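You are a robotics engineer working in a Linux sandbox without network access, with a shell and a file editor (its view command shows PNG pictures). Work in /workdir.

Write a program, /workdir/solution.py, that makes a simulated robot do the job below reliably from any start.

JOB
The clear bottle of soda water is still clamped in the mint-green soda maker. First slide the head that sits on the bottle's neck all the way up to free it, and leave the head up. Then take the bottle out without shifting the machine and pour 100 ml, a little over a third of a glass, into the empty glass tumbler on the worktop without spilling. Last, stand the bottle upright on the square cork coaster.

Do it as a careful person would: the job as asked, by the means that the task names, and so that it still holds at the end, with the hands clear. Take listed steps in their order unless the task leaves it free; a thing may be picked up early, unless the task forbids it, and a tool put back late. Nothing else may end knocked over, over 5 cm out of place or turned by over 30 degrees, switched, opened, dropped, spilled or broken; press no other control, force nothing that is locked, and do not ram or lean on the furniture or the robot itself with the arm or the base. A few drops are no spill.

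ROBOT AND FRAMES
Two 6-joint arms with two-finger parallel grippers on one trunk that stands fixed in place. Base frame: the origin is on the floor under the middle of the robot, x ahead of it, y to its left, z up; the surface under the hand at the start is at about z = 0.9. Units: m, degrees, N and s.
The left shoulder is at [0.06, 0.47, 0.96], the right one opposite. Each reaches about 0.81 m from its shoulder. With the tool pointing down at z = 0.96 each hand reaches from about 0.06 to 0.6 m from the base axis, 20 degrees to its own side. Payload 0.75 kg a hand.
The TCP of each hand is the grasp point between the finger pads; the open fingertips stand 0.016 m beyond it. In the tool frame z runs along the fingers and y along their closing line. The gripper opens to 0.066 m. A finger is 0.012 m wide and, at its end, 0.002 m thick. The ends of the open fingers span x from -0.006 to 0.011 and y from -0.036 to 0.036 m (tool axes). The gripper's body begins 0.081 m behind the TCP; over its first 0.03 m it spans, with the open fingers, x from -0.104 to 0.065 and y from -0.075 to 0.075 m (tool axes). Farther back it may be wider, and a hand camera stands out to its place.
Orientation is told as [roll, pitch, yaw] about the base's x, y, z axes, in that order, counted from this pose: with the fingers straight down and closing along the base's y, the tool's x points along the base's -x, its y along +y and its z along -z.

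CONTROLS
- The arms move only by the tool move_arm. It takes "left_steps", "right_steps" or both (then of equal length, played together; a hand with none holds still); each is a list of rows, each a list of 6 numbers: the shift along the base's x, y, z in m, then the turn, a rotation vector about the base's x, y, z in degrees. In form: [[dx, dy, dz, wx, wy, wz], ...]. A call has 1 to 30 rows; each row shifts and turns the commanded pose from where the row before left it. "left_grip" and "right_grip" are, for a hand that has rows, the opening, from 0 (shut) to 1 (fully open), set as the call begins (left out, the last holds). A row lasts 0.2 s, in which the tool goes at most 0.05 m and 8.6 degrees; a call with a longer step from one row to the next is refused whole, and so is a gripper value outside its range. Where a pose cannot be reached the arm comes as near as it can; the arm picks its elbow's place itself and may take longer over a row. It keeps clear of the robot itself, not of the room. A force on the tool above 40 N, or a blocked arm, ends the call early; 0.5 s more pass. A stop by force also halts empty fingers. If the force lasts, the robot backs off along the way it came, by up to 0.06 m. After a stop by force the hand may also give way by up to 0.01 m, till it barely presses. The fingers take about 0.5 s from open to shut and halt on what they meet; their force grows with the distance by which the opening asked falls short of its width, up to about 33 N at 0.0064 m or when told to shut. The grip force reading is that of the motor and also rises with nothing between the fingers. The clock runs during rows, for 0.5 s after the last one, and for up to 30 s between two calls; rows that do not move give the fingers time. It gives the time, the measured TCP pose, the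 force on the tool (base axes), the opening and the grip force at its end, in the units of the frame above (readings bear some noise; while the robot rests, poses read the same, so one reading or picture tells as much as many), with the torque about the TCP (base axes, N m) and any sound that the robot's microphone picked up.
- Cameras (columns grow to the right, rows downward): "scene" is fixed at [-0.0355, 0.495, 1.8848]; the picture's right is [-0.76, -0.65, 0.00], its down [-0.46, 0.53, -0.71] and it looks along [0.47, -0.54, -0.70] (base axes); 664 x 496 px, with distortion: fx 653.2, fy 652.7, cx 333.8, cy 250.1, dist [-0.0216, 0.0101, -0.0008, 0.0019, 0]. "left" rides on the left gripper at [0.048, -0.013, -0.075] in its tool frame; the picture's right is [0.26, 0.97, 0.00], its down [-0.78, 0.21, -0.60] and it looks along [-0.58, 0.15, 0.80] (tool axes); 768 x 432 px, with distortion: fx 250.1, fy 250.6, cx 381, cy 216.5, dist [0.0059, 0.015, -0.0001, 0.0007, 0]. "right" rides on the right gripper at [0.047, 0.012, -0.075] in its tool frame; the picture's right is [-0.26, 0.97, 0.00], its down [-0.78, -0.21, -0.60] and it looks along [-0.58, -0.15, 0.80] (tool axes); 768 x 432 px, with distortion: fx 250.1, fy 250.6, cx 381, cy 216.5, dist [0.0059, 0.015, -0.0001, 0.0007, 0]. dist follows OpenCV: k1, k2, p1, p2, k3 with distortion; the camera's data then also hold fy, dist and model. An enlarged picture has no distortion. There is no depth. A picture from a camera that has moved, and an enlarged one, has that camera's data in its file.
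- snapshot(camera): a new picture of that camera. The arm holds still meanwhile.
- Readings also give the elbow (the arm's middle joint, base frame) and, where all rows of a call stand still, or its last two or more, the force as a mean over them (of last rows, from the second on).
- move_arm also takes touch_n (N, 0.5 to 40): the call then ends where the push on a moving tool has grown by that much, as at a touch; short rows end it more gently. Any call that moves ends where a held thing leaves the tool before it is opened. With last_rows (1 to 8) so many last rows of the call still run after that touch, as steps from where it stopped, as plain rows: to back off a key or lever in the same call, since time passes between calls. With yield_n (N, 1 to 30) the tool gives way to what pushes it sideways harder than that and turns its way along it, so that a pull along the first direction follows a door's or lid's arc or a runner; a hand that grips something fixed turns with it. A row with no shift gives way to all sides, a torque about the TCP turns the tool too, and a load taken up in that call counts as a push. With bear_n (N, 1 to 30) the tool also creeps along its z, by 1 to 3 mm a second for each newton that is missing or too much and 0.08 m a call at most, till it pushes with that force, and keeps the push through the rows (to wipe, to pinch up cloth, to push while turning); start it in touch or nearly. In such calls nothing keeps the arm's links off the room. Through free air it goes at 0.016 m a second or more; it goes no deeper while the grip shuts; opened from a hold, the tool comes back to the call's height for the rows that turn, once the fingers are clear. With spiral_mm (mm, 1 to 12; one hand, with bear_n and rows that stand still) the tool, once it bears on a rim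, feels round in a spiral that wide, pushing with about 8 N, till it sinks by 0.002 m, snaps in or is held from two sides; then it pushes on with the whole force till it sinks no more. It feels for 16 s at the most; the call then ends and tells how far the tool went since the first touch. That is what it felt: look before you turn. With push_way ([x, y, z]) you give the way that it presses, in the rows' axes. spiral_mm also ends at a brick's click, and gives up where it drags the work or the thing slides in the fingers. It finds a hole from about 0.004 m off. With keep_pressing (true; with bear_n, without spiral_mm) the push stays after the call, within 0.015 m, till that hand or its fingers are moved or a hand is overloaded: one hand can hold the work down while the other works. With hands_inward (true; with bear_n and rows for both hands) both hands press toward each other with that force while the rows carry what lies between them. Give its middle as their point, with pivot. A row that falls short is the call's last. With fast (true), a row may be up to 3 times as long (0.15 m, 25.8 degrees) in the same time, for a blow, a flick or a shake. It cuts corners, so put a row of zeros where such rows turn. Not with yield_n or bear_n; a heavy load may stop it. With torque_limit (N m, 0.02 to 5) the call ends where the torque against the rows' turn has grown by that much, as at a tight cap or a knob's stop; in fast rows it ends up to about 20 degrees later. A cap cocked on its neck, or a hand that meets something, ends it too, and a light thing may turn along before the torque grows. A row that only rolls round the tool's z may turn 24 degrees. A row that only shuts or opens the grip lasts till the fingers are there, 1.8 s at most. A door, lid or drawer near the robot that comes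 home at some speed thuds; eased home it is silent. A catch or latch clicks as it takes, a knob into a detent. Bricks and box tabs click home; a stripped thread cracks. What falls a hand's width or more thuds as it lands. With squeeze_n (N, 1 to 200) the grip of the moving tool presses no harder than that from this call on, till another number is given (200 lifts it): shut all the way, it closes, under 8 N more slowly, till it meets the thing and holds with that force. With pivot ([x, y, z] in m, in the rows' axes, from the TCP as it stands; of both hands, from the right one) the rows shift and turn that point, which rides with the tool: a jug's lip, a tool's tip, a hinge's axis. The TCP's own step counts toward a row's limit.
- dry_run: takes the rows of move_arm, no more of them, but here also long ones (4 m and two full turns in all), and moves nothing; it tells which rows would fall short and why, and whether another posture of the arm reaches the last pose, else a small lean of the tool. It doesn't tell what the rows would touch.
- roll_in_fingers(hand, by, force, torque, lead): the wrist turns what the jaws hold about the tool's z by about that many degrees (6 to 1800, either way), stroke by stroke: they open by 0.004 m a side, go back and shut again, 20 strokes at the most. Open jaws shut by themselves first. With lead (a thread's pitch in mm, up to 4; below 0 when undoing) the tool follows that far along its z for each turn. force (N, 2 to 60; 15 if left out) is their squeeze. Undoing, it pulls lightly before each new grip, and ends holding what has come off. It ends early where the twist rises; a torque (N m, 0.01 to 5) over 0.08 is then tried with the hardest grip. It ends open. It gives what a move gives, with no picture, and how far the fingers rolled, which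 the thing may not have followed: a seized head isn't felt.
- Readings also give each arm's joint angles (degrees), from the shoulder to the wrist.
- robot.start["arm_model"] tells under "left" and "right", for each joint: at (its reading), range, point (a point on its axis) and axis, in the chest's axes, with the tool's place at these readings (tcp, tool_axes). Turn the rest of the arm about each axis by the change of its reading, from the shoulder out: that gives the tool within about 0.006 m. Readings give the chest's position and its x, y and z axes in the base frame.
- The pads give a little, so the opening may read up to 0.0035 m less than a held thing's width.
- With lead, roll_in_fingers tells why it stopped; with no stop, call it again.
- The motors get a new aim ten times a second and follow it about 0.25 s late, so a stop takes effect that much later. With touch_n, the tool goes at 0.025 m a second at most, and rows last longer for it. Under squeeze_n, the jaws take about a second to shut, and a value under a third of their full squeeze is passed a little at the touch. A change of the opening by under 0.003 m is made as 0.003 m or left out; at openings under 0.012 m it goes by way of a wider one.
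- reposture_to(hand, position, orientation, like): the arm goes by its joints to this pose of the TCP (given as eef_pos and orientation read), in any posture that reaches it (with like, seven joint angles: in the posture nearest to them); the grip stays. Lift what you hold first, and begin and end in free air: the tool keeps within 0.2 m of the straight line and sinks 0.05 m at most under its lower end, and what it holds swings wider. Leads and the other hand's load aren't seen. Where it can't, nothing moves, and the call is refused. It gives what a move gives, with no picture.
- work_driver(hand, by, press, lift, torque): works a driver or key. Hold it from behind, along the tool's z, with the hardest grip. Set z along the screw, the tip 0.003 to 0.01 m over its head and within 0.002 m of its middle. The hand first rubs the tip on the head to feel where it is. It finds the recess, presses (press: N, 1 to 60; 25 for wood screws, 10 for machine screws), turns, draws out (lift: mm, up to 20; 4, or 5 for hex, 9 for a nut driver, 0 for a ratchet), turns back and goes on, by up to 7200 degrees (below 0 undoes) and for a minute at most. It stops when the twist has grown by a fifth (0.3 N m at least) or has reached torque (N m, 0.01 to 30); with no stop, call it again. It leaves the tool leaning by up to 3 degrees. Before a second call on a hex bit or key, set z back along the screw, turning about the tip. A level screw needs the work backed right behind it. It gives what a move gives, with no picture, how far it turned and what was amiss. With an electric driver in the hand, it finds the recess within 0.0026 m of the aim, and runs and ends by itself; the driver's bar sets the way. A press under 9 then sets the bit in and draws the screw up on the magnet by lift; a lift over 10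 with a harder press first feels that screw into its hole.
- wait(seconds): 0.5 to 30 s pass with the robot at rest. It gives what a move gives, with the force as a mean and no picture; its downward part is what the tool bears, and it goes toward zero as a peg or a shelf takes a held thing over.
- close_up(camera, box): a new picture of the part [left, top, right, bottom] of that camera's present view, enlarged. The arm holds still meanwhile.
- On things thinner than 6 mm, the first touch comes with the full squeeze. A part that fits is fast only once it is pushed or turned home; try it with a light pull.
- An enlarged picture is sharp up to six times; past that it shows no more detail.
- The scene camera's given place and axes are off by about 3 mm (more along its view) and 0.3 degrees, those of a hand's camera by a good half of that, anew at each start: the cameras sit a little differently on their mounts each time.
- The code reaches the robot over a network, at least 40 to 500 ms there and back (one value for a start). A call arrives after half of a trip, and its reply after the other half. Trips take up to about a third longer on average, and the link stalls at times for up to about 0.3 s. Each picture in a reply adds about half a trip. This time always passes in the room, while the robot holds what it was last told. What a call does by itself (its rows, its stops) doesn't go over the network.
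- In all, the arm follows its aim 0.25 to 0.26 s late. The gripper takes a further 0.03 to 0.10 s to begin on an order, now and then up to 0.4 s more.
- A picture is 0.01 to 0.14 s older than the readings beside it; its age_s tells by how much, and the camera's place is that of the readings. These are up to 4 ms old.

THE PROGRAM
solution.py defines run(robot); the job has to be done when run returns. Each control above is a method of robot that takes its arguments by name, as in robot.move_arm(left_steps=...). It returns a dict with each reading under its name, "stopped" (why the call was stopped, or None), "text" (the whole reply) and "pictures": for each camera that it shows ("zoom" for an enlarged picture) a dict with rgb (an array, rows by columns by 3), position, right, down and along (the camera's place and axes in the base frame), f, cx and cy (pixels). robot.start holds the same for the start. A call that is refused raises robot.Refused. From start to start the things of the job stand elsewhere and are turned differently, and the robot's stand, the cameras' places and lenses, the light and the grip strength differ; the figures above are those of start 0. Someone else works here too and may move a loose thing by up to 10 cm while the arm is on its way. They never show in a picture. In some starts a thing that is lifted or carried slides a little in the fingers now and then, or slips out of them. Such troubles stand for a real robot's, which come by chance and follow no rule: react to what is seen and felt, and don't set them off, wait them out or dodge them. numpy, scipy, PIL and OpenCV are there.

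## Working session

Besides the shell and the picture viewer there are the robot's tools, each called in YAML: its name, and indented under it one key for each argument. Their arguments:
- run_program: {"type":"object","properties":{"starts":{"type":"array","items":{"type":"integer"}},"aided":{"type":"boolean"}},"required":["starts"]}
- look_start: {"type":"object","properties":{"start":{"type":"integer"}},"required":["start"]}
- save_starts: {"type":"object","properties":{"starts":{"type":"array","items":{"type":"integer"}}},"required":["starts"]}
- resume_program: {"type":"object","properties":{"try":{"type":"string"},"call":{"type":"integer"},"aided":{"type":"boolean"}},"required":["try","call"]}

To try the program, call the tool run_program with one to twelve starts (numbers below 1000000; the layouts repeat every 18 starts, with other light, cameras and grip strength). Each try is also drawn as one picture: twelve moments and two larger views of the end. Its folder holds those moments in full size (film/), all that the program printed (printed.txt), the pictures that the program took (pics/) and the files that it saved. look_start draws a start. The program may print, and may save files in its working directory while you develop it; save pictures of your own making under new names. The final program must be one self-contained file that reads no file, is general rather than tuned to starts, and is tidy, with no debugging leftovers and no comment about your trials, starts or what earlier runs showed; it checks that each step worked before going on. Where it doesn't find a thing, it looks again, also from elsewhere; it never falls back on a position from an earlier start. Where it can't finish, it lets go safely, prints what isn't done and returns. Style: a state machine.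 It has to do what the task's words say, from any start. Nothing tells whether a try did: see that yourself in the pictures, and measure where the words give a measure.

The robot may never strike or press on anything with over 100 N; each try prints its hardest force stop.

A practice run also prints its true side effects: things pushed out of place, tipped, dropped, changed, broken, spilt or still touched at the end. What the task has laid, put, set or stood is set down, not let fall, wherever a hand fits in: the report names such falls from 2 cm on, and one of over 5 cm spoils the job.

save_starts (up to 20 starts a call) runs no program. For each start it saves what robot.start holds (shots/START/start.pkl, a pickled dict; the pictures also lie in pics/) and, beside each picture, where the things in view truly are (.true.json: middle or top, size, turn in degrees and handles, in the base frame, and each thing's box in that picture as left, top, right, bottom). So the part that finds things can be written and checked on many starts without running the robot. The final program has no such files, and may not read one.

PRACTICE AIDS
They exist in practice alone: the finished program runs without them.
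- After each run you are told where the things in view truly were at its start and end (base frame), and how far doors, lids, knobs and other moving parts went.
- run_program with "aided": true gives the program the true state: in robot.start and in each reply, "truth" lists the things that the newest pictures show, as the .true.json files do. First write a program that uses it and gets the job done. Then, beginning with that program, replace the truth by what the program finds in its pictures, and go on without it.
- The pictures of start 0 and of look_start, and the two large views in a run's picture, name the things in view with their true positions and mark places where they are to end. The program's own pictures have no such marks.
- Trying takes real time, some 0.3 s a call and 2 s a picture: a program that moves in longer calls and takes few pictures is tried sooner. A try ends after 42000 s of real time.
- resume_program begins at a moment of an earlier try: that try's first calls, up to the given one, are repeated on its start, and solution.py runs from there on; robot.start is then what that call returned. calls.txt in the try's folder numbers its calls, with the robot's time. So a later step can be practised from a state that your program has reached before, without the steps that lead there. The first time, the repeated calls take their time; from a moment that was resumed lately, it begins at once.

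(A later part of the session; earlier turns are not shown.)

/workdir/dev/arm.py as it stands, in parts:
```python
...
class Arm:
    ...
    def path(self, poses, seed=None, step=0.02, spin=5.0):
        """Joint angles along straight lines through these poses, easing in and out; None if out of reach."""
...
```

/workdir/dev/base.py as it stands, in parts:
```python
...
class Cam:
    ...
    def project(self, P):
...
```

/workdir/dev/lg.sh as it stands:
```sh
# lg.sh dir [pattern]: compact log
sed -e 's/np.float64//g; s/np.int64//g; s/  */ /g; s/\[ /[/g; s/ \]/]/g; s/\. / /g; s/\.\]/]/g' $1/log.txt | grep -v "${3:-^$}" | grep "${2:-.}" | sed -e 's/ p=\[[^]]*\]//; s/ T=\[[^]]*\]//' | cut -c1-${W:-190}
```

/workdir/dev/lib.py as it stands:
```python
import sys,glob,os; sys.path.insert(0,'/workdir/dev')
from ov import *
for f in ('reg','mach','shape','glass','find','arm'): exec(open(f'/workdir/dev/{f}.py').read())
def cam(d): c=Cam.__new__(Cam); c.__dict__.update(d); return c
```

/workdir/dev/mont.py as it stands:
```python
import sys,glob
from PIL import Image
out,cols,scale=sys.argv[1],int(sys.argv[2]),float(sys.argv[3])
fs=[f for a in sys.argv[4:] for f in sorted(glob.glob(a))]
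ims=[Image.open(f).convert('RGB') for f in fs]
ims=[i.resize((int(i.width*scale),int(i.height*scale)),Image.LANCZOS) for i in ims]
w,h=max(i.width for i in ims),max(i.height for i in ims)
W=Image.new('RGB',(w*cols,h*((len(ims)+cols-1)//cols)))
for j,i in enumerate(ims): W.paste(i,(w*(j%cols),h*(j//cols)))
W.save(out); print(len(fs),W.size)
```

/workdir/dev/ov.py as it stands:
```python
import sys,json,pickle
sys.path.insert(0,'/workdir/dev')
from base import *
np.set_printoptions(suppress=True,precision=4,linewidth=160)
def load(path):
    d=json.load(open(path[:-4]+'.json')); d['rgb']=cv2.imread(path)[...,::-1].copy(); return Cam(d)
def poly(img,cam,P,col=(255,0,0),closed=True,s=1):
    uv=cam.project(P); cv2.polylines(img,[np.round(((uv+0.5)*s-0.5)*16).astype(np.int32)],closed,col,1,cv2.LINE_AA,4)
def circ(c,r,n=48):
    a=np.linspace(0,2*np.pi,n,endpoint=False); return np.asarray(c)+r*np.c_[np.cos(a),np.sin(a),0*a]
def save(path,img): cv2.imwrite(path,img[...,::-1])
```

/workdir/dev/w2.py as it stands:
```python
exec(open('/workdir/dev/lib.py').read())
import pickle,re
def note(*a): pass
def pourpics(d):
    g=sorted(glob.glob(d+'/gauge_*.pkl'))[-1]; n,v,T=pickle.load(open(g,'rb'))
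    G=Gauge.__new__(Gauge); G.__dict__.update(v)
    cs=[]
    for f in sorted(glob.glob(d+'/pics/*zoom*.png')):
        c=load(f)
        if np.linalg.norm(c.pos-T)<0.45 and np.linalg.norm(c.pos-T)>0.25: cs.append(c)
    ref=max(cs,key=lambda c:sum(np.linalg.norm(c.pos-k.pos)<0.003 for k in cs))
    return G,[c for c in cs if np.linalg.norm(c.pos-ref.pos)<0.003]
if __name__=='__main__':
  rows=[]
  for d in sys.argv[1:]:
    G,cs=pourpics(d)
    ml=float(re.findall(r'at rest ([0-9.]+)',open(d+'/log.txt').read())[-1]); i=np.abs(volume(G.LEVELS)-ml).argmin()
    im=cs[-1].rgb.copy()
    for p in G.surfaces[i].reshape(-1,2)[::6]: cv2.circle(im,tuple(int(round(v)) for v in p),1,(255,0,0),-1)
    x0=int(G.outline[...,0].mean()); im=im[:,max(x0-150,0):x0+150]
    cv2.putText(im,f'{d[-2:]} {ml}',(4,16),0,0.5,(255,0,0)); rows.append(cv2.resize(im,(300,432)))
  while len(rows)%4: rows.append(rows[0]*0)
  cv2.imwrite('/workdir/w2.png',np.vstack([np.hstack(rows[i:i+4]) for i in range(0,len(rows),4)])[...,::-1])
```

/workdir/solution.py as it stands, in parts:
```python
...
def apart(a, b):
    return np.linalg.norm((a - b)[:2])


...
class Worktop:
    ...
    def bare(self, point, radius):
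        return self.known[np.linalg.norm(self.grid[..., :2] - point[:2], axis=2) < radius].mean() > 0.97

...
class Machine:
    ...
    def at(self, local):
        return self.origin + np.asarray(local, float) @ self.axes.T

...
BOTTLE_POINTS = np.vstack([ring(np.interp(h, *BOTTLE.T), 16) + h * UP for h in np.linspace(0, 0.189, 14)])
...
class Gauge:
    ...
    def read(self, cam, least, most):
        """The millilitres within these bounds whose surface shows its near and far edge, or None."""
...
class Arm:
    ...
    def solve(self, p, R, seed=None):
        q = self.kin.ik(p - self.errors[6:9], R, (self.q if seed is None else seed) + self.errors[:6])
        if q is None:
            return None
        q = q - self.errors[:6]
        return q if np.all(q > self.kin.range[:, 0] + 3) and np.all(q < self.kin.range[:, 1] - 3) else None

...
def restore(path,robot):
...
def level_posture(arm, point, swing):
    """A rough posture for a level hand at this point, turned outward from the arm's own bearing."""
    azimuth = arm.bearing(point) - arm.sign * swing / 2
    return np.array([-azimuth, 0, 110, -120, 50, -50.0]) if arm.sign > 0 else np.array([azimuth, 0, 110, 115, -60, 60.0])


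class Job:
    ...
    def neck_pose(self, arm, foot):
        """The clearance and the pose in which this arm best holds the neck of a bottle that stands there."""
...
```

```bash
cd /workdir; W=170 sh dev/lg.sh runs/027_start11 . 'rise\|^R[ao]\|preload' | head -40; ls runs/027_start11/*.pkl | head -30
```

```text
== survey call 0 wall 0
calibration [-0.4 0.4 -0.7 1.4 1.4 1.2] [-0.9 0.3 -0.4 2.3 -0.1 -1.6] [69, 92, 18] [43, 81]
things [0.5611 0.2621 0.0514 0] [0.3932 0.059 0.9] 0.92 [0.465 -0.158 0.905] 3.69
== raise_head call 14 wall 70
Rpress: t=72.3 err=[-3.3 -4.5 15] rot=[1.5 -0.8 -0] q=[53 50 20 -4 11 170] gap=0.0 F=[3 10 18] head=0.055 [0.561, 0.25] B=[0.561, 0.265, 1.01] tilt=0
== check_head call 42 wall 203
back: t=102.1 q=[45 -6 126 -144 55 -125] gap=0.066 F=[11 -8 -0] head=0.0 [0.562, 0.251] B=[0.561, 0.266, 1.01] tilt=0
Rback: t=124.3 q=[52 21 71 -5 -10 170] gap=0.0 F=[2 3 8] head=0.0 [0.562, 0.251] B=[0.561, 0.266, 1.01] tilt=0
head_lift [0.5614 0.2629 0.6475 0.0574] [7 109 72] [((0.0), (0)), ((0.0175), (1)), ((0.0518), (41)), ((0.0519), (41)), ((0.0574), (72))]
== take_out call 55 wall 257
machine [0.5609 0.264 0.1253 0.055] [104 123 33]
at neck: t=147.3 err=[0.2 0.1 -0.9] rot=[0 -0.1 -0.1] q=[34 9 114 -134 43 -40] gap=0.066 F=[1 1 6] head=0.0 [0.562, 0.251] B=[0.561, 0.266, 1.01] tilt=0
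shut: t=149.3 err=[0.2 -0.5 -0.9] rot=[0.3 -0.1 -0.2] q=[34 9 114 -134 42 -40] gap=0.0372 F=[1 -1 3] head=0.0 [0.562, 0.251] B=[0.561, 0.266, 1.01] tilt=0
at neck: t=155.8 err=[0.5 1.8 1.1] rot=[-0.2 -0.2 0.5] q=[34 8 114 -133 42 -40] gap=0.066 F=[10 -4 -3] head=0.0 [0.562, 0.251] B=[0.561, 0.266, 1.01] tilt=0
shut: t=157.8 err=[-0.1 2.2 2.2] rot=[-0 -0.3 0.5] q=[34 8 114 -133 42 -41] gap=0.0332 F=[10 -7 -1] head=0.0 [0.562, 0.251] B=[0.561, 0.268, 1.011] tilt=1
lift: t=160.0 q=[33 6 112 -130 39 -45] gap=0.0332 F=[1 -2 -14] head=0.0 [0.562, 0.251] B=[0.561, 0.268, 1.035] tilt=1
out: t=163.4 q=[49 -13 134 -118 52 -52] gap=0.0332 F=[11 -10 -5] head=0.0 [0.562, 0.251] B=[0.428, 0.274, 1.033] tilt=0
== park call 76 wall 328
locate tumbler 1 [0.3939 0.0587 0.9] 0.87 [0.7 -0.3 0]
locate coaster 1 [0.4656 -0.1577 0.905] 0.9 [0.6 0.3 0]
!! park there is no free place to hand the bottle over
L: t=163.4 q=[49 -13 134 -118 52 -52] gap=0.0332 F=[11 -10 -5] head=0.0 [0.562, 0.251] B=[0.428, 0.274, 1.033] tilt=0
R: t=133.0 q=[56 -34 116 124 -65 67] gap=0.066 F=[8 6 6] head=0.0 [0.562, 0.251] B=[0.561, 0.266, 1.01] tilt=0
== recover call 78 wall 331
== park call 80 wall 338
locate tumbler 1 [0.3939 0.0587 0.9] 0.89 [0 0 0]
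locate coaster 1 [0.4656 -0.1577 0.905] 0.9 [0 0 0]
!! park there is no free place to hand the bottle over
L: t=165.8 q=[49 -13 134 -118 53 -52] gap=0.0332 F=[10 -8 -5] head=0.0 [0.562, 0.251] B=[0.427, 0.274, 1.033] tilt=0
R: t=167.4 q=[57 -34 116 124 -65 67] gap=0.066 F=[2 2 1] head=0.0 [0.562, 0.251] B=[0.427, 0.275, 1.033] tilt=0
== recover call 82 wall 342
== park call 84 wall 349
locate tumbler 1 [0.3939 0.0587 0.9] 0.88 [0 0 0]
locate coaster 1 [0.4656 -0.1577 0.905] 0.9 [0 0 0]
!! park there is no free place to hand the bottle over
L: t=169.8 q=[49 -13 134 -117 53 -52] gap=0.0332 F=[6 -6 -9] head=0.0 [0.562, 0.251] B=[0.426, 0.276, 1.033] tilt=0
R: t=171.4 q=[57 -34 116 124 -65 67] gap=0.066 F=[2 2 0] head=0.0 [0.562, 0.251] B=[0.426, 0.276, 1.033] tilt=1
== recover call 86 wall 353
== park call 88 wall 359
locate tumbler 1 [0.3939 0.0587 0.9] 0.9 [0 0 0]
runs/027_start11/cams_101_tumbler.pkl
runs/027_start11/cams_102_coaster.pkl
runs/027_start11/cams_105_tumbler.pkl
runs/027_start11/cams_106_coaster.pkl
runs/027_start11/cams_109_tumbler.pkl
runs/027_start11/cams_110_coaster.pkl
runs/027_start11/cams_113_coaster.pkl
runs/027_start11/cams_77_tumbler.pkl
runs/027_start11/cams_78_coaster.pkl
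runs/027_start11/cams_81_tumbler.pkl
runs/027_start11/cams_82_coaster.pkl
runs/027_start11/cams_85_tumbler.pkl
runs/027_start11/cams_86_coaster.pkl
runs/027_start11/cams_89_tumbler.pkl
runs/027_start11/cams_90_coaster.pkl
runs/027_start11/cams_93_tumbler.pkl
runs/027_start11/cams_94_coaster.pkl
runs/027_start11/cams_97_tumbler.pkl
runs/027_start11/cams_98_coaster.pkl
runs/027_start11/state_0_survey.pkl
runs/027_start11/state_100_park.pkl
runs/027_start11/state_102_recover.pkl
runs/027_start11/state_104_park.pkl
runs/027_start11/state_106_recover.pkl
runs/027_start11/state_108_park.pkl
runs/027_start11/state_110_give_up.pkl
runs/027_start11/state_113_end.pkl
runs/027_start11/state_14_raise_head.pkl
runs/027_start11/state_42_check_head.pkl
runs/027_start11/state_55_take_out.pkl
```

```bash
cd /workdir; W=200 sh dev/lg.sh runs/027_start28 . 'rise\|^R[ao]\|preload\|tilt [0-9]\|change\|outline\|free peak' | sed -n 14,90p
```

```text
at neck: t=179.7 err=[-0.4 0 0.3] rot=[-0 -0.3 0.1] q=[32 10 112 -130 45 -42] gap=0.0656 F=[16 -9 -3] head=0.0001 [0.561, 0.25] B=[0.562, 0.264, 1.01] tilt=0
shut: t=182.1 err=[-0.6 0.2 1.3] rot=[-0.1 -0.4 0.1] q=[32 10 112 -130 45 -42] gap=0.034 F=[11 -7 -0] head=0.0001 [0.561, 0.25] B=[0.562, 0.265, 1.011] tilt=0
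lift: t=184.6 q=[33 7 110 -126 42 -48] gap=0.0316 F=[3 -2 -12] head=0.0001 [0.561, 0.25] B=[0.561, 0.263, 1.031] tilt=0
slide [14.3 0.3 3.4] 0.44 [16.4 0.2 0.7] 0.034 0.0316 0.0021291944446471516
out: t=189.4 q=[49 -11 132 -114 56 -53] gap=0.0316 F=[14 -10 -5] head=0.0001 [0.561, 0.25] B=[0.427, 0.266, 1.031] tilt=0
== park call 74 wall 374
locate tumbler 1 [0.4422 0.0525 0.9] 1.1 [1.2 -0.4 0]
locate coaster 1 [0.4827 -0.1304 0.905] 0.92 [0.2 0.7 0]
park [0.4154 0.1597 0.9]
travel left 0 0 0.02 122
hover: t=197.7 q=[58 1 122 -114 58 -51] gap=0.0316 F=[9 -11 -8] head=0.0001 [0.561, 0.25] B=[0.418, 0.166, 1.013] tilt=0
touch: t=200.0 err=[0.4 -0.6 -0.6] rot=[-0.1 0 0.1] q=[58 4 124 -117 60 -47] gap=0.0316 F=[2 1 5] head=0.0001 [0.561, 0.25] B=[0.419, 0.163, 0.995] tilt=0
open: t=204.0 err=[-0.3 -1.1 -1] rot=[0.1 -0 -0.1] q=[58 4 124 -117 60 -47] gap=0.0656 F=[-1 2 3] head=0.0001 [0.561, 0.25] B=[0.419, 0.163, 0.994] tilt=0
travel left 0 0 0.02 122
== pick_up call 84 wall 424
locate bottle 1 [0.4179 0.1566 0.9] 0.63 [2.5 -3.1 0]
locate tumbler 1 [0.4412 0.0525 0.9] 1.11 [-1 0 0]
travel right 0 0 0.02 63
locate bottle 2 [0.4179 0.1576 0.9] 0.77 [0 1 0]
at neck: t=228.5 err=[0.5 0.3 -0.4] rot=[0.6 0.4 0.3] q=[70 48 51 83 -42 102] gap=0.0659 F=[9 28 -3] head=0.0001 [0.561, 0.25] B=[0.419, 0.163, 0.994] tilt=0
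shut: t=230.9 err=[1.5 -0.8 0.9] rot=[0.7 0.5 0.2] q=[70 48 51 83 -42 101] gap=0.0354 F=[8 22 -1] head=0.0001 [0.561, 0.25] B=[0.418, 0.164, 0.995] tilt=0
at neck: t=240.1 err=[1.9 -2.1 2.5] rot=[0.1 -0.2 -0.5] q=[70 48 50 84 -42 100] gap=0.0659 F=[10 27 -4] head=0.0001 [0.561, 0.25] B=[0.418, 0.164, 0.994] tilt=0
shut: t=242.4 err=[1.7 -2.2 2] rot=[-0 0.1 -0.5] q=[70 48 50 84 -42 99] gap=0.0324 F=[6 16 -1] head=0.0001 [0.561, 0.25] B=[0.419, 0.162, 0.995] tilt=1
at neck: t=251.2 err=[1.7 -2.2 1.2] rot=[-0 -0.2 -0.5] q=[70 48 51 83 -42 100] gap=0.0656 F=[1 2 -6] head=0.0001 [0.561, 0.25] B=[0.418, 0.163, 0.994] tilt=0
shut: t=253.5 err=[1.8 -2.1 2.6] rot=[0.1 -0.2 -0.5] q=[70 48 50 84 -42 100] gap=0.0324 F=[0 2 -1] head=0.0001 [0.561, 0.25] B=[0.419, 0.162, 0.995] tilt=1
lift: t=256.1 q=[70 48 48 88 -41 95] gap=0.0324 F=[7 22 -12] head=0.0001 [0.561, 0.25] B=[0.418, 0.163, 1.003] tilt=1
== aim call 109 wall 531
locate tumbler 1 [0.3703 0.0253 0.9] 0.26 [-70.9 -27.2 0]
locate tumbler 3 [0.3738 0.0203 0.9] 0.27 [-67.4 -32.2 0]
azimuths [(0.025, 0), (0.024, 10), (0.023, 20), ((0.0186), -10), ((0.0121), 30)]
travel right 0 0.09 0.02 49
!! aim the right arm was stopped: stopped in row 3 (right hand): the force on the tool passed its limit at 40 N (the readings are from after the stop); the commanded pose is now the measured one
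L: t=263.5 q=[63 -45 128 -49 54 -125] gap=0.0656 F=[3 -9 8] head=0.0001 [0.561, 0.25] B=[0.419, 0.163, 1.009] tilt=1
R: t=268.0 q=[70 47 50 87 -42 96] gap=0.0319 F=[-9 -23 -4] head=0.0001 [0.561, 0.25] B=[0.413, 0.162, 1.0] tilt=1
== recover call 116 wall 560
== aim call 118 wall 566
locate tumbler 1 [0.4422 0.0591 0.9] 0.17 [1 6.6 0]
locate tumbler 3 [0.3339 0.0379 0.9] 0.33 [-107.3 -14.6 0]
azimuths [(0.025, 0), (0.024, 10), (0.023, 20), ((0.0185), -10), ((0.0121), 30)]
travel right 0 0.09 0.02 51
!! aim the right arm was stopped: stopped in row 5 (right hand): the force on the tool passed its limit at 40 N (the readings are from after the stop); the commanded pose is now the measured one
L: t=279.4 q=[63 -44 128 -50 54 -125] gap=0.0656 F=[4 -9 8] head=0.0001 [0.561, 0.25] B=[0.414, 0.163, 1.001] tilt=1
R: t=284.5 q=[71 47 51 87 -43 96] gap=0.0319 F=[-8 -23 -4] head=0.0001 [0.561, 0.25] B=[0.406, 0.164, 0.999] tilt=1
== recover call 125 wall 601
== aim call 127 wall 607
locate tumbler 1 [0.4286 0.0638 0.9] 0.27 [-12.6 11.3 0]
locate tumbler 3 [0.4318 0.0605 0.9] 0.3 [-9.4 8 0]
azimuths [(0.025, 0), (0.024, 10), (0.023, 20), ((0.0185), -10), ((0.0121), 30)]
travel right 0 0.09 0.02 51
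!! aim the right arm was stopped: stopped in row 4 (right hand): the force on the tool passed its limit at 40 N (the readings are from after the stop); the commanded pose is now the measured one
L: t=296.0 q=[62 -44 127 -48 54 -126] gap=0.0656 F=[5 -8 8] head=0.0001 [0.561, 0.25] B=[0.407, 0.165, 0.999] tilt=1
R: t=301.1 q=[72 47 50 88 -44 95] gap=0.0319 F=[-9 -22 -5] head=0.0001 [0.561, 0.25] B=[0.4, 0.165, 0.995] tilt=0
== recover call 134 wall 643
== aim call 136 wall 649
locate tumbler 1 [0.4423 0.0531 0.9] 0.32 [1.1 0.6 0]
azimuths [(0.025, 0), (0.024, 10), (0.023, 20), ((0.0184), -10), ((0.0115), 30)]
travel right 0 0.09 0.02 51
!! aim the right arm was stopped: stopped in row 5 (right hand): the force on the tool passed its limit at 40 N (the readings are from after the stop); the commanded pose is now the measured one
L: t=304.6 q=[62 -44 127 -48 54 -126] gap=0.0656 F=[1 1 -1] head=0.0001 [0.561, 0.25] B=[0.4, 0.165, 0.996] tilt=0
R: t=307.8 q=[74 46 51 88 -46 96] gap=0.0316 F=[-8 -26 -5] head=0.0001 [0.561, 0.25] B=[0.387, 0.169, 0.998] tilt=2
== recover call 138 wall 658
== aim call 140 wall 664
locate tumbler 1 [0.4416 0.0522 0.9] 0.38 [-0.2 -0.6 0]
azimuths [(0.025, 0), (0.024, 10), (0.023, 20), ((0.0185), -10), ((0.0116), 30)]
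travel right 0 0.09 0.02 52
!! aim the right arm was stopped: stopped in row 5 (right hand): the force on the tool passed its limit at 40 N (the readings are from after the stop); the commanded pose is now the measured one
L: t=311.3 q=[62 -44 127 -48 54 -126] gap=0.0656 F=[1 1 -1] head=0.0001 [0.561, 0.25] B=[0.389, 0.17, 0.997] tilt=2
R: t=314.3 q=[74 47 51 89 -47 95] gap=0.0316 F=[-6 -17 -6] head=0.0001 [0.561, 0.25] B=[0.377, 0.171, 0.995] tilt=2
== recover call 142 wall 672
== aim call 144 wall 678
locate tumbler 1 [0.4417 0.0525 0.9] 0.52 [0 0 0]
azimuths [(0.025, 0), (0.024, 10), (0.023, 20), ((0.0185), -10), ((0.0116), 30)]
travel right 0 0.09 0.02 51
!! aim the right arm was stopped: stopped in row 5 (right hand): the force on the tool passed its limit at 40 N (the readings are from after the stop); the commanded pose is now the measured one
L: t=317.9 q=[62 -44 127 -48 54 -126] gap=0.0656 F=[1 1 -1] head=0.0001 [0.561, 0.25] B=[0.377, 0.172, 0.996] tilt=2
R: t=321.1 q=[76 46 51 89 -48 94] gap=0.0316 F=[-7 -25 -5] head=0.0001 [0.561, 0.25] B=[0.366, 0.174, 1.0] tilt=3
== recover call 146 wall 686
```

```bash
cd /workdir; cat > dev/x2.py <<'E'
exec(open('/workdir/solution.py').read())
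import sys
job,state=restore(sys.argv[1],None)
w=job.worktop
im=np.dstack([np.clip(128+w.map*1200,0,255)*w.known]*3).astype(np.uint8).copy()
def px(p): return int((p[1]+0.65)/w.CELL),int((p[0]-0.2)/w.CELL)
cv2.circle(im,px(job.tumbler),int(.034/w.CELL),(255,0,0),1); cv2.circle(im,px(job.coaster),int(.045/w.CELL),(0,128,255),1)
for local in itertools.product((-0.145, -0.125, -0.1), np.arange(-0.5, -0.03, 0.02), (0,)):
    foot=job.machine.at(local)
    room = min(apart(foot, job.tumbler) - 0.072, apart(foot, job.coaster) - 0.09, job.room(foot + BOTTLE_POINTS))
    cv2.circle(im,px(foot),2,(0,255,0) if w.bare(foot,.05) else (0,0,255),-1)
    if room>0.01 and -0.15<foot[1]:
        out=[]
        for a in (job.left,job.right):
            m,pose=job.neck_pose(a,foot)
            q=None if pose is None else a.solve(*pose,level_posture(a,foot,30))
            out.append((round(m,3),None if q is None else round(q[2])))
        print(foot.round(3),round(room,3),round(w.known[np.linalg.norm(w.grid[..., :2] - foot[:2], axis=2) < .05].mean(),2),out)
cv2.imwrite('/workdir/w1.png',im[::-1,::-1])
E
python3 dev/x2.py runs/027_start11/state_80_park.pkl | sed 's/np.float64//g'; cp w1.png w2.png; python3 dev/x2.py runs/027_start28/state_74_park.pkl| sed 's/np.float64//g'; python3 dev/mont.py w3.png 1 1 w2.png w1.png
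```

```text
[ 0.417 -0.056  0.9  ] 0.023 0.93 [(0.033, 67), (0.035, 107)]
[ 0.417 -0.036  0.9  ] 0.026 0.88 [((0.033), 73), (0.035, 104)]
[0.416 0.144 0.9  ] 0.016 1.0 [(0.035, 124), ((0.001), 40)]
[0.416 0.164 0.9  ] 0.035 0.89 [(0.035, 127), ((-0.001), 46)]
[0.416 0.184 0.9  ] 0.048 0.71 [(0.035, 129), ((-0.004), 47)]
[0.416 0.204 0.9  ] 0.048 0.57 [(0.035, 132), (-1, None)]
[0.416 0.224 0.9  ] 0.048 0.52 [(0.035, 134), (-1, None)]
[ 0.437 -0.056  0.9  ] 0.015 0.95 [((0.03), 62), (0.035, 104)]
[ 0.437 -0.036  0.9  ] 0.032 0.89 [((0.028), 53), (0.035, 100)]
[ 0.436 -0.016  0.9  ] 0.014 0.78 [((0.03), 61), (0.035, 96)]
[0.436 0.144 0.9  ] 0.023 1.0 [(0.035, 121), ((-0.023), 50)]
[0.436 0.164 0.9  ] 0.028 0.91 [(0.035, 123), ((-0.016), 39)]
[0.436 0.184 0.9  ] 0.028 0.72 [(0.035, 126), ((-0.018), 41)]
[0.436 0.204 0.9  ] 0.028 0.53 [(0.035, 128), (-1, None)]
[0.436 0.224 0.9  ] 0.028 0.43 [(0.035, 131), (-1, None)]
[ 0.462 -0.056  0.9  ] 0.012 0.99 [((0.025), 56), (0.035, 100)]
[ 0.462 -0.036  0.9  ] 0.032 0.97 [((0.019), 63), (0.035, 96)]
[ 0.461 -0.016  0.9  ] 0.029 0.93 [((0.014), 53), (0.034, 98)]
[0.461 0.004 0.9  ] 0.015 0.88 [((0.003), 60), ((0.032), 94)]
[ 0.416 -0.04   0.9  ] 0.023 1.0 [(0.035, 90), (0.035, 106)]
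[0.415 0.14  0.9  ] 0.018 1.0 [(0.035, 122), ((0.035), 59)]
[0.415 0.16  0.9  ] 0.038 1.0 [(0.035, 125), ((0.029), 51)]
[0.415 0.18  0.9  ] 0.048 1.0 [(0.035, 128), ((0.024), 52)]
[0.415 0.2   0.9  ] 0.048 1.0 [(0.035, 130), ((0.022), 41)]
[0.415 0.22  0.9  ] 0.048 1.0 [(0.035, 132), (-1, None)]
[ 0.436 -0.04   0.9  ] 0.012 1.0 [(0.034, 78), (0.035, 102)]
[0.435 0.14  0.9  ] 0.015 1.0 [(0.035, 119), ((0.025), 54)]
[0.435 0.16  0.9  ] 0.028 1.0 [(0.035, 122), ((0.021), 45)]
[0.435 0.18  0.9  ] 0.028 1.0 [(0.035, 124), ((0.018), 47)]
[0.435 0.2   0.9  ] 0.028 1.0 [(0.035, 127), (-1, None)]
[0.435 0.22  0.9  ] 0.028 1.0 [(0.035, 129), (-1, None)]
2 (1000, 962)
```

View /workdir/w3.png

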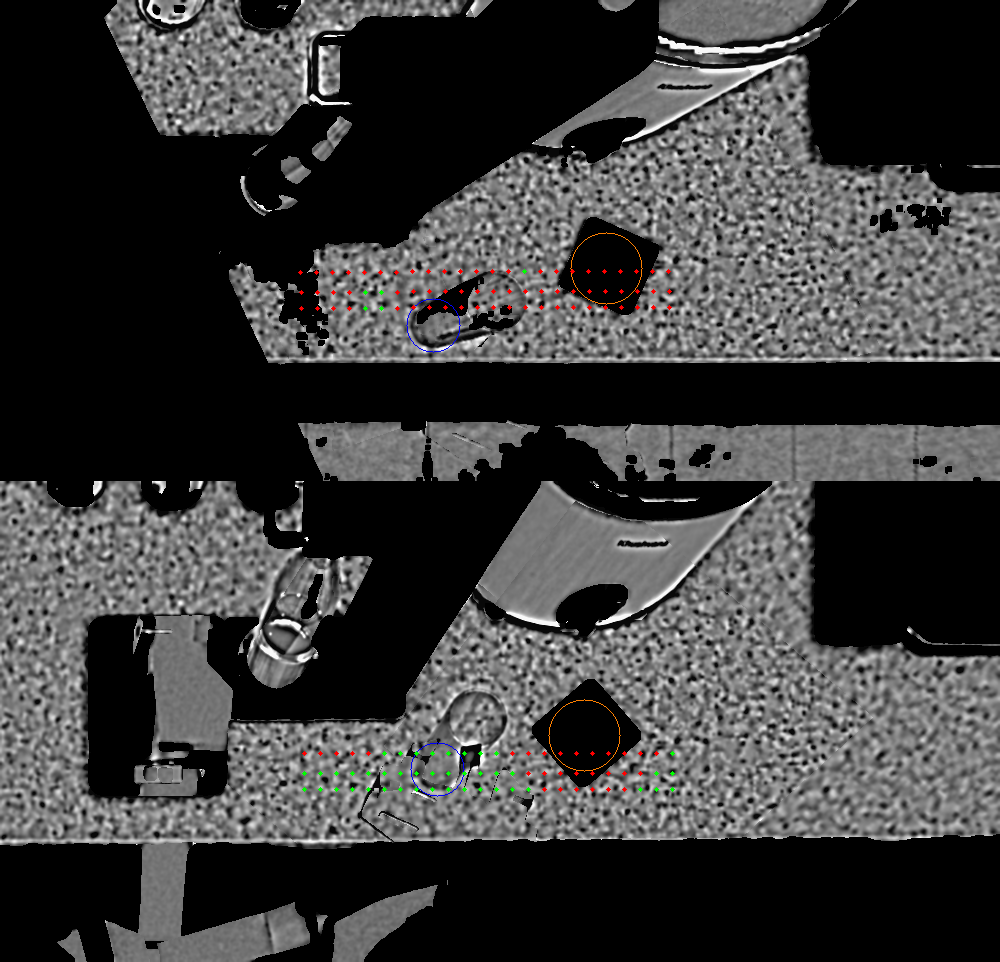

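```bash
cd /workdir; for d in runs/026_* runs/027_*; do echo "$d $(grep '^park' $d/log.txt | head -1 | tr -s ' ') $(grep 'travel right' $d/log.txt | awk '{print $3"/"$4"/"$6}' | head -6 | tr '\n' ' ') stops=$(grep -c stopped $d/log.txt)"; done; cat dev/mock.py
```

```text
runs/026_start10 park [0.4167 0.1733 0.9 ] 0/0.03/ 0/0/ 0/0/ 0/0/ 0.305/0/ 0.305/0/  stops=2
runs/026_start13 park [0.3656 0.0288 0.9 ] 0/0/ 0.305/0/ 0/0/ 0/0/  stops=0
runs/026_start15   stops=0
runs/026_start16 park [0.4154 0.1285 0.9 ] 0/0/ 0.305/0/ 0/0/ 0/0/  stops=0
runs/026_start2   stops=9
runs/026_start4 park [0.3677 0.0195 0.9 ] 0/0/ 0/0.06/ 0/0/ 0/0/  stops=0
runs/026_start6 park [0.417 0.1445 0.9 ] 0/0.03/ 0/0/ 0/0/ 0/0/ 0.305/0/ 0.305/0/  stops=1
runs/026_start7 park [0.4245 0.0254 0.9 ] 0/0/ 0/0/ 0/0/ 0/0/ 0.305/0/ 0/0.03/  stops=0
runs/026_start8 park [0.4041 0.1096 0.9 ] 0/0/ 0.305/0/ 0/0/ 0/0/  stops=0
runs/027_start11   stops=0
runs/027_start12 park [0.3656 0.0242 0.9 ] 0/0/105 0/0.06/98 0/0/120 0/0/115  stops=0
runs/027_start14   stops=0
runs/027_start15 park [0.4149 0.109 0.9 ] 0/0/68 0.245/0.12/59 0/0/109 0/0/115  stops=0
runs/027_start17 park [0.3664 0.0222 0.9 ] 0/0/104 0/0.06/98 0/0/117 0/0/117  stops=2
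runs/027_start2 park [ 0.3682 -0.0791 0.9 ] 0/0/116 0/0/96 0/0/97 0/0/116  stops=0
runs/027_start24 park [0.4157 0.1484 0.9 ] 0/0/70 0/0.09/59 0/0/100 0/0/108  stops=0
runs/027_start28 park [0.4154 0.1597 0.9 ] 0/0/63 0/0.09/49 0/0.09/51 0/0.09/51 0/0.09/51 0/0.09/52  stops=6
runs/027_start3 park [0.4164 0.1029 0.9 ] 0/0/78 0/0.06/69 0/0/92 0/0/105  stops=0
runs/027_start4 park [0.369 0.019 0.9 ] 0/0/105 0/0.06/98 0/0/121 0/0/116  stops=0
runs/027_start5 park [0.3712 0.1239 0.9 ] 0/0/71 0.305/0.06/51 0/0/105 0.305/0.06/51 0/0/65 0/0/71  stops=0
runs/027_start9 park [0.3667 0.0282 0.9 ] 0/0/105 0.305/0/85 0/0/133 0/0/116  stops=0
import sys; sys.path.insert(0,'/workdir')
import solution as S, json, pickle, time
from solution import *
class Rb:
    Refused=KeyError
LOG=[]
S.note=lambda *a:LOG.append(' '.join(map(str,a))); S.log=lambda *a:None; S.keep_gauge=lambda *a:None
def follow(self,path,free=True,**o):
    self.q=path[-1]; self.minq3=min(getattr(self,'minq3',999),min(q[2] for q in path))
    if 'grip' in o: self.send([],grip=o['grip'])
def send(self,aims,grip=None,**o):
    if grip is not None: self.gap=0.066 if grip else 0.034
def roll(self,d,rate,rest=0): self.q=self.q+[0,0,0,0,0,d]
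Arm.follow,Arm.send,Arm.roll=follow,send,roll; Arm.look=lambda s,w:None
S.fit_machine=lambda c,m,**k:(m,np.array([50,50,50]))
class G:
    quality=1
    def __init__(s,c,f): s.foot=f; s.E=0; s.last=0
    def read(s,c,a,b):
        E=max((J.tilt-W['onset'])*20-W['ml'],0); g=E-E/(1+.0125*E*2.3); W['ml']+=g
        return W['ml']+rng.normal()*2.5*min(g/15+.2,1) if W['ml']>4 else None
G.stirred=lambda s,c:W['ml']>2
S.Gauge=G; import os; NOD=os.environ.get('NOD')
class M(Job):
    def zoom(s,*a): pass
    def glimpse(s): pass
    def head_lift(s): return 0.055
    def push_head_up(s):
        s.left.assume(s.machine.at([-0.107,-0.034,0.27]),tool_axes(-12,-16,270),[52,-12,132,-137,62,-130]); return 0.055
    def locate(s,name,near,hands=(),needed=True):
        if not needed and NOD:
            for a in (s.left,s.right):
                if a is not s.holder: s.overlook(a)
        return near if name=='bottle' else W[name]
mode=sys.argv[2] if len(sys.argv)>2 else None; bad=0
for seed in range(int(sys.argv[1])):
    s=seed%18; rng=np.random.default_rng(seed); LOG.clear()
    rb=Rb(); rb.start=pickle.load(open(f'/workdir/shots/{s}/start.pkl','rb'))
    T={t['name']:t for t in json.load(open(f'/workdir/shots/{s}/pics/000_scene.true.json'))['things']}
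    J=M(rb); J.machine=Machine(*T['soda bottle']['centre'][:2],0,0.0)
    W=dict(tumbler=np.r_[T['tumbler']['centre'][:2],.9],coaster=np.r_[T['cork coaster']['centre'][:2],.905],onset=rng.uniform(76,89),ml=0)
    J.tumbler,J.coaster=W['tumbler'],W['coaster']
    while mode:
        p=W[mode]+heading(rng.uniform(0,360))*rng.uniform(.06,.1); l=p-J.machine.origin; other=W['coaster' if mode=='tumbler' else 'tumbler']
        if -.18<l[0]<-.02 and apart(p,other)>.1 and machine_distance(p[None]+.01*UP,J.machine)>.045 and l[1]<0: W[mode]=p; break
    J.worktop=Worktop([J.scene]); J.worktop.known[:]=True
    J.left.assume(J.machine.at([-0.17, 0.03, 0.2]), tool_axes(-15, 3, 180), [55, -20, 140, -120, 45, -50])
    state='raise_head'; out=[]; t0=time.time()
    while state:
        try:
            if state=='park': J.right.minq3=999
            state=getattr(J,state)()
        except Halt as e:
            out.append(f'{state}: {e}'); J.mishaps+=1; state=None if J.mishaps>1 else 'recover'
    w=[l for l in LOG if l.startswith('watch')]; tr=[l.split()[1][0]+'/'.join(l.split()[2:4]) for l in LOG if l.startswith('travel') and (l.split()[2]!='0' or float(l.split()[3])>.05)]
    bad+=not J.placed
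    if not mode or out: print(seed,(W[mode or 'tumbler']-J.machine.origin)[:2].round(2),J.placed,'ml %.0f'%W['ml'],'az',J.azimuth,w and w[0][6:10],'q3 %.0f'%J.right.minq3,tr,set(out) or '','%.0fs'%(time.time()-t0))
print('failed',bad)
```

```bash
cd /workdir; W=200 sh dev/lg.sh runs/027_start28 . 'rise\|^R[ao]\|preload\|tilt [0-9]\|change\|outline\|free peak' | sed -n 91,125p; echo; W=130 sh dev/lg.sh runs/027_start5 | sed -n '/== aim/,$p' | grep -v '^change' | cut -c1-125 | head -70
```

```text
== aim call 148 wall 693
locate tumbler 1 [0.4422 0.0526 0.9] 0.7 [0.6 0.1 0]
azimuths [(0.025, 0), (0.024, 10), (0.023, 20), ((0.0184), -10), ((0.011), 30)]
travel right 0 0.06 0.02 51
beside: t=331.2 err=[0.2 -1.1 21.7] rot=[1.3 -0.8 -0.4] q=[66 23 86 84 -70 110] gap=0.0316 F=[-9 -16 -4] head=0.0001 [0.561, 0.25] B=[0.447, -0.047, 1.035] tilt=5
slide [14.7 -1.2 0.5] 0.45 [15.1 -2.8 4.5] 0.0324 0.0316 0.00036442927151876005
travel left 0 0 0.02 128
watch -35 [72 -11 148 -124 49 -37]
locate tumbler 2 [0.4406 0.0526 0.9] 0.98 [-1.6 0 0]
== pour call 154 wall 727
tilted: t=349.8 err=[-0.8 -1.7 1.8] rot=[0.1 0.1 0.1] q=[70 43 65 87 -72 34] gap=0.0316 F=[-6 -21 -2] head=0.0001 [0.561, 0.25] B=[0.441, -0.039, 1.023] tilt=70
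gauge [7.6 -5.4 -0.9] 0.59
at rest 100.3: t=390.7 q=[70 43 64 88 -72 19] gap=0.0316 F=[-2 -7 -2] head=0.0001 [0.561, 0.25] B=[0.44, -0.042, 1.038] tilt=84
upright: t=399.3 q=[66 23 86 83 -70 110] gap=0.0316 F=[8 18 -5] head=0.0001 [0.561, 0.25] B=[0.445, -0.042, 1.044] tilt=5
== stand call 186 wall 2715
travel left 0 0 0.02 128
locate coaster 1 [0.4707 -0.1501 0.905] 0.13 [-12 -19.7 0]
locate coaster 3 [0.4809 -0.1321 0.905] 0.45 [-1.8 -1.8 0]
travel right 0 0 0.02 87
hover: t=420.5 q=[53 11 108 68 -52 125] gap=0.0305 F=[7 9 -9] head=0.0001 [0.561, 0.25] B=[0.48, -0.126, 1.005] tilt=1
locate coaster 1 [0.4817 -0.1297 0.905] 0.69 [-0.1 1.6 0]
slide [4.4 -0.4 -0.4] 0.4 [14.7 -2.8 4.5] 0.0316 0.0305 0.01031034788485718
touch: t=423.5 err=[-0.6 -3.9 3.2] rot=[0.1 -0.7 -0.9] q=[54 12 108 67 -54 126] gap=0.0305 F=[2 0 6] head=0.0001 [0.561, 0.25] B=[0.48, -0.129, 1.0] tilt=2
open: t=427.3 err=[-1.1 -3.4 0.4] rot=[-0.1 -0.8 -0.9] q=[54 12 108 66 -55 127] gap=0.0656 F=[1 -1 4] head=0.0001 [0.561, 0.25] B=[0.483, -0.128, 0.999] tilt=0
travel right 0 0 0.02 103
== check call 205 wall 2801
locate bottle 2 [0.4837 -0.1357 0.905] 1.0 [2 -6 0]
locate coaster 2 [0.4788 -0.1275 0.905] 0.81 [-2.9 2.2 0]
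== end call 209 wall 2816

== aim call 93 wall 450
locate tumbler 1 [0.3858 0.0151 0.9] 0.4 [1 0 0]
azimuths [(0.025, 0), (0.024, 10), (0.024, -10), (0.023, 20), (0.022, 30)]
travel right 0.305 0.06 0.02 51
beside: t=216.0 err=[-0.2 -1.7 -3.6] rot=[-0.3 0.1 -0.2] q=[74 14 105 80 -76 123] gap=0.0337 F=[-1 1 2] head=0.0001 [0.512, 0
travel left 0 0 0.02 127
watch -35 [90 -5 140 -110 61 -41]
locate tumbler 2 [0.3851 0.0148 0.9] 0.86 [-0.2 -0.3 0]
== pour call 98 wall 479
tilted: t=229.1 err=[0.7 -0.5 -1.4] rot=[0.4 0.1 0.1] q=[76 31 87 82 -78 50] gap=0.0331 F=[-3 -16 -1] head=0.0001 [0.512, 0.1
gauge [1.7 -1.7 0.1] 0.51
outline 0.61
free peak 163.7 0.07
tilt 74.50 seen None poured 0.0: t=232.8 q=[76 31 87 82 -78 48] gap=0.0331 F=[-3 -18 -2] head=0.0001 [0.512, 0.151] B=[0.387,
outline 0.36
free peak 163.7 0.1
tilt 77.00 seen None poured 0.0: t=236.2 q=[76 31 87 82 -78 45] gap=0.0329 F=[-3 -17 -2] head=0.0001 [0.512, 0.151] B=[0.386,
outline 0.29
free peak 163.7 0.03
tilt 79.50 seen None poured 0.0: t=239.6 q=[76 31 86 82 -78 42] gap=0.0329 F=[-2 -12 -2] head=0.0001 [0.512, 0.151] B=[0.386,
outline 0.23
free peak 163.7 0.09
tilt 82.00 seen None poured 0.0: t=243.0 q=[77 31 86 82 -78 40] gap=0.0329 F=[-0 -5 -1] head=0.0001 [0.512, 0.151] B=[0.386, 
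outline 0.24
free peak 163.7 0.1
tilt 84.50 seen None poured 0.0: t=246.5 q=[77 31 86 82 -78 38] gap=0.0329 F=[-1 -7 -1] head=0.0001 [0.512, 0.151] B=[0.386, 
outline 0.19
upright: t=258.3 q=[74 14 105 81 -75 122] gap=0.0329 F=[5 18 -7] head=0.0001 [0.512, 0.151] B=[0.387, -0.093, 1.012] tilt=4
!! pour the tumbler is no longer in its place
L: t=220.1 q=[90 -5 141 -110 61 -41] gap=0.0657 F=[2 12 3] head=0.0001 [0.512, 0.151] B=[0.381, -0.098, 1.01] tilt=2
R: t=258.3 q=[74 14 105 81 -75 122] gap=0.0329 F=[5 18 -7] head=0.0001 [0.512, 0.151] B=[0.387, -0.093, 1.012] tilt=4
== recover call 115 wall 1497
travel left 0 0 0.02 126
== aim call 118 wall 1633
locate tumbler 1 [0.3852 0.0149 0.9] 0.83 [0.1 0.1 0]
azimuths [(0.025, 0), (0.024, 10), (0.024, -10), (0.023, 20), (0.022, 30)]
travel right 0 0 0.02 105
beside: t=267.9 err=[0.4 -3.2 -0.1] rot=[-0.1 -0 -0.4] q=[74 14 105 80 -76 123] gap=0.0329 F=[5 14 -7] head=0.0001 [0.512, 0.
slide [16.1 2.4 11.5] 0.25 [20.4 -0.1 4.8] 0.0342 0.0329 0.0032500000000000064
== park call 121 wall 1687
locate tumbler 1 [0.3852 0.0149 0.9] 0.86 [0 0 0]
locate coaster 1 [0.3599 -0.2042 0.905] 0.34 [-1.2 1.2 0]
park [0.3712 0.1239 0.9]
travel right 0.305 0.06 0.02 51
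hover: t=277.2 q=[78 38 65 80 -56 109] gap=0.0324 F=[-1 2 3] head=0.0001 [0.512, 0.151] B=[0.37, 0.124, 1.005] tilt=3
touch: t=279.4 err=[-0.2 -1.6 8.9] rot=[0.5 -0.7 -0.2] q=[78 39 66 77 -56 112] gap=0.0324 F=[-1 -6 6] head=0.0001 [0.512, 0.1
open: t=283.9 err=[0.7 -1.2 8] rot=[0.6 -1 -0.2] q=[78 39 66 77 -56 112] gap=0.0661 F=[-1 -7 -2] head=0.0001 [0.512, 0.151] B
travel right 0 0 0.02 65
== pick_up call 129 wall 2180
locate bottle 1 [0.3792 0.1229 0.9] 0.79 [8 -1 0]
locate tumbler 1 [0.3851 0.015 0.9] 0.74 [-0 0.2 0]
travel right 0 0 0.02 71
locate bottle 2 [0.3792 0.1269 0.9] 0.75 [0 4 0]
at neck: t=309.5 err=[0.7 0.5 0.7] rot=[0.3 0.1 0] q=[77 41 63 78 -56 111] gap=0.0661 F=[1 3 -7] head=0.0001 [0.512, 0.151] B
shut: t=311.9 err=[0.3 1.3 0.1] rot=[0.6 0.5 0.3] q=[77 41 63 79 -56 111] gap=0.0329 F=[1 8 -2] head=0.0001 [0.512, 0.151] B=
at neck: t=320.0 err=[1.8 -1.8 4.8] rot=[0.8 -0.5 -0.3] q=[77 41 64 78 -56 112] gap=0.0661 F=[2 12 -7] head=0.0001 [0.512, 0.
shut: t=322.2 err=[1.9 -1.9 4.7] rot=[0.7 -0.3 -0.4] q=[77 41 64 78 -56 112] gap=0.0328 F=[0 3 -3] head=0.0001 [0.512, 0.151]
at neck: t=330.1 err=[0.4 -0.6 2.2] rot=[0.4 0.1 0.1] q=[77 41 64 78 -56 111] gap=0.0659 F=[1 7 -7] head=0.0001 [0.512, 0.151
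shut: t=332.4 err=[0.3 -0.6 3.1] rot=[0.4 0.2 0.1] q=[77 41 64 79 -56 111] gap=0.0328 F=[1 6 -1] head=0.0001 [0.512, 0.151] B
lift: t=334.8 q=[77 40 62 81 -55 107] gap=0.0328 F=[-1 2 -13] head=0.0001 [0.512, 0.151] B=[0.375, 0.125, 1.016] tilt=1
== aim call 154 wall 2721
locate tumbler 1 [0.3851 0.015 0.9] 0.31 [0 0 0]
azimuths [(0.025, 0), (0.024, 10), (0.024, -10), (0.023, 20), (0.022, 30)]
travel right 0.305 0 0.02 42
beside: t=342.1 err=[-0.1 -1.6 -0.3] rot=[0 0.1 -0.1] q=[74 14 105 81 -76 122] gap=0.0328 F=[0 1 4] head=0.0001 [0.512, 0.151
travel left 0 0 0.02 127
watch -35 [90 -4 141 -110 62 -41]
locate tumbler 2 [0.3851 0.015 0.9] 0.83 [0 0 0]
== pour call 159 wall 2826
tilted: t=353.7 err=[0.3 -1.4 -0.8] rot=[0.8 0.7 -0.1] q=[77 31 86 83 -78 49] gap=0.0328 F=[-3 -19 -3] head=0.0001 [0.512, 0.
```

```bash
cd /workdir; cat > dev/x3.py <<'E'
exec(open('/workdir/dev/lib.py').read())
import pickle
for d in sys.argv[1:]:
  for g in sorted(glob.glob(d+'/gauge_*.pkl')):
    n=pickle.load(open(g,'rb'))[0]
    fs=[f for f in sorted(glob.glob(d+'/pics/*_zoom.png')) if int(os.path.basename(f)[:3])>=n]
    cs=[load(f) for f in fs]; c0=cs[0]
    cs=list(itertools.takewhile(lambda c:np.linalg.norm(c.pos-c0.pos)<0.01,cs))
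    P=c0.pos+c0.R[2]*0.28
    out=[]
    for c in cs[1:]:
        if c.rgb.shape!=c0.rgb.shape: out.append('shape'); continue
        a,b=[cv2.GaussianBlur(x.rgb.mean(2).astype(np.float32),(0,0),1.5) for x in (c0,c)]
        h=a.shape[0]//2; w=a.shape[1]
        (dx,dy),r=cv2.phaseCorrelate(a[h:],b[h:],cv2.createHanningWindow((w,a.shape[0]-h),cv2.CV_32F))
        e=c.project(P)-c0.project(P)
        out.append('%.1f,%.1f(%.1f,%.1f)'%(dx,dy,*e))
    print(d[-8:],n,c0.rgb.shape,round(c0.K[0,0]),' '.join(out[:3]+out[-2:]))
E
python3 dev/x3.py runs/027_start{5,2,3,4,9,12,15,17,24,28}
```

```text
7_start5 101 (498, 664, 3) 1637 0.4,0.0(0.0,0.0) 0.4,0.0(0.0,0.0)
7_start5 161 (498, 664, 3) 1509 16.0,95.1(22.7,57.3) 14.4,-1.0(14.0,-2.7) 13.0,1549.8(22.7,57.3) 13.0,1549.8(22.7,57.3) -92.5,3.4(22.7,57.3)
7_start2 99 (498, 664, 3) 1782 128.7,-115.1(137.1,-102.7) 16.0,18.4(14.8,17.6) 128.8,-114.0(137.1,-101.4) 16.0,18.4(14.8,17.6) 128.8,-114.0(137.1,-101.4)
7_start3 97 (498, 664, 3) 2198 172.2,0.1(25.5,143.9) 7.4,-0.7(6.8,0.1) 258.9,1.7(25.5,143.9) 258.9,1.7(25.5,143.9) 120.3,1.1(25.5,143.9)
7_start4 102 (498, 664, 3) 1796 0.6,-0.1(0.0,0.0) 0.6,-0.1(0.0,0.0)
7_start9 87 (498, 664, 3) 1644 1.1,-0.1(52.3,163.6) 3.3,2.1(2.6,2.7) 0.4,-0.8(52.3,163.6) 0.4,-0.8(52.3,163.6) 1.0,-0.1(52.3,163.6)
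_start12 93 (498, 664, 3) 1720 -123.3,0.3(120.8,156.9) 2.0,1.2(1.4,3.6) 13.2,1.7(119.0,156.1) 13.2,1.7(119.0,156.1) -125.0,0.3(119.0,156.1)
_start15 103 (498, 664, 3) 1601 3.5,1.1(-0.7,53.5) 0.5,0.1(0.0,0.0) 3.5,1.1(-0.7,53.5) 0.5,0.1(0.0,0.0)
_start17 324 (498, 664, 3) 1820 71.6,3.2(-355.8,138.3) -27.5,0.7(31.0,-131.1) 0.5,-0.0(0.0,0.0) 0.5,0.1(0.0,0.0) 212.8,3.2(-4.5,37.3)
_start24 97 (498, 664, 3) 1565 -87.6,-94.6(-94.4,127.4) 5.6,-0.2(4.7,2.2) 28.5,-2.7(-94.4,127.4) -82.9,113.8(-76.4,169.5) 29.2,0.4(-94.4,127.4)
_start28 160 (498, 664, 3) 1797 26.5,-0.5(9.1,-13.5) 147.5,1.0(12.5,-13.5) 51.0,3.1(9.1,-13.5) 51.0,3.1(9.1,-13.5) 33.9,1.1(9.1,-13.5)
```

```bash
cd /workdir; cat dev/w3.py; ls runs/027_start5/pics/*.png | xargs -n1 basename | tr '\n' ' '; sed -n 98,116p runs/027_start5/calls.txt | cut -c1-120
```

```text
src=open('/workdir/dev/w2.py').read().split("if __name__")[0]; exec(src)
rows=[]
for d in sys.argv[2:]:
    G,cs=pourpics(d); row=[]
    for c in cs[-int(sys.argv[1]):]:
        im=c.rgb; x0=int(G.outline[...,0].mean()); row.append(cv2.resize(im[20:420,max(x0-125,0):x0+125],(250,400)))
    rows.append(np.hstack(row))
cv2.imwrite('/workdir/w3.png',np.vstack(rows)[...,::-1])
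000_left.png 000_right.png 000_scene.png 004_scene.png 007_zoom.png 008_zoom.png 009_left.png 010_right.png 013_left.png 016_left.png 019_right.png 022_right.png 058_zoom.png 059_left.png 063_right.png 066_left.png 067_zoom.png 072_zoom.png 082_zoom.png 083_zoom.png 086_zoom.png 093_zoom.png 094_zoom.png 098_zoom.png 099_right.png 121_zoom.png 125_zoom.png 126_left.png 129_zoom.png 132_zoom.png 134_zoom.png 136_zoom.png 138_zoom.png 141_zoom.png 143_zoom.png 150_zoom.png 152_zoom.png 153_zoom.png 154_zoom.png 163_zoom.png 164_zoom.png 166_zoom.png 167_right.png 190_zoom.png 194_zoom.png 195_left.png 197_zoom.png 200_zoom.png 202_zoom.png 205_zoom.png 207_zoom.png 209_zoom.png 211_zoom.png 213_zoom.png 216_zoom.png 219_zoom.png 223_zoom.png 225_zoom.png 232_zoom.png 233_right.png 234_zoom.png 235_right.png 98 220.9 s snapshot
99 227.8 s move_arm
100 229.1 s move_arm
101 229.4 s close_up
102 232.8 s move_arm
103 233.2 s close_up
104 236.2 s move_arm
105 236.6 s close_up
106 239.6 s move_arm
107 240.0 s close_up
108 243.0 s move_arm
109 243.4 s close_up
110 246.5 s move_arm
111 246.8 s close_up
112 249.9 s move_arm
113 250.2 s close_up
114 253.1 s move_arm
115 258.3 s move_arm
116 259.8 s move_arm
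```

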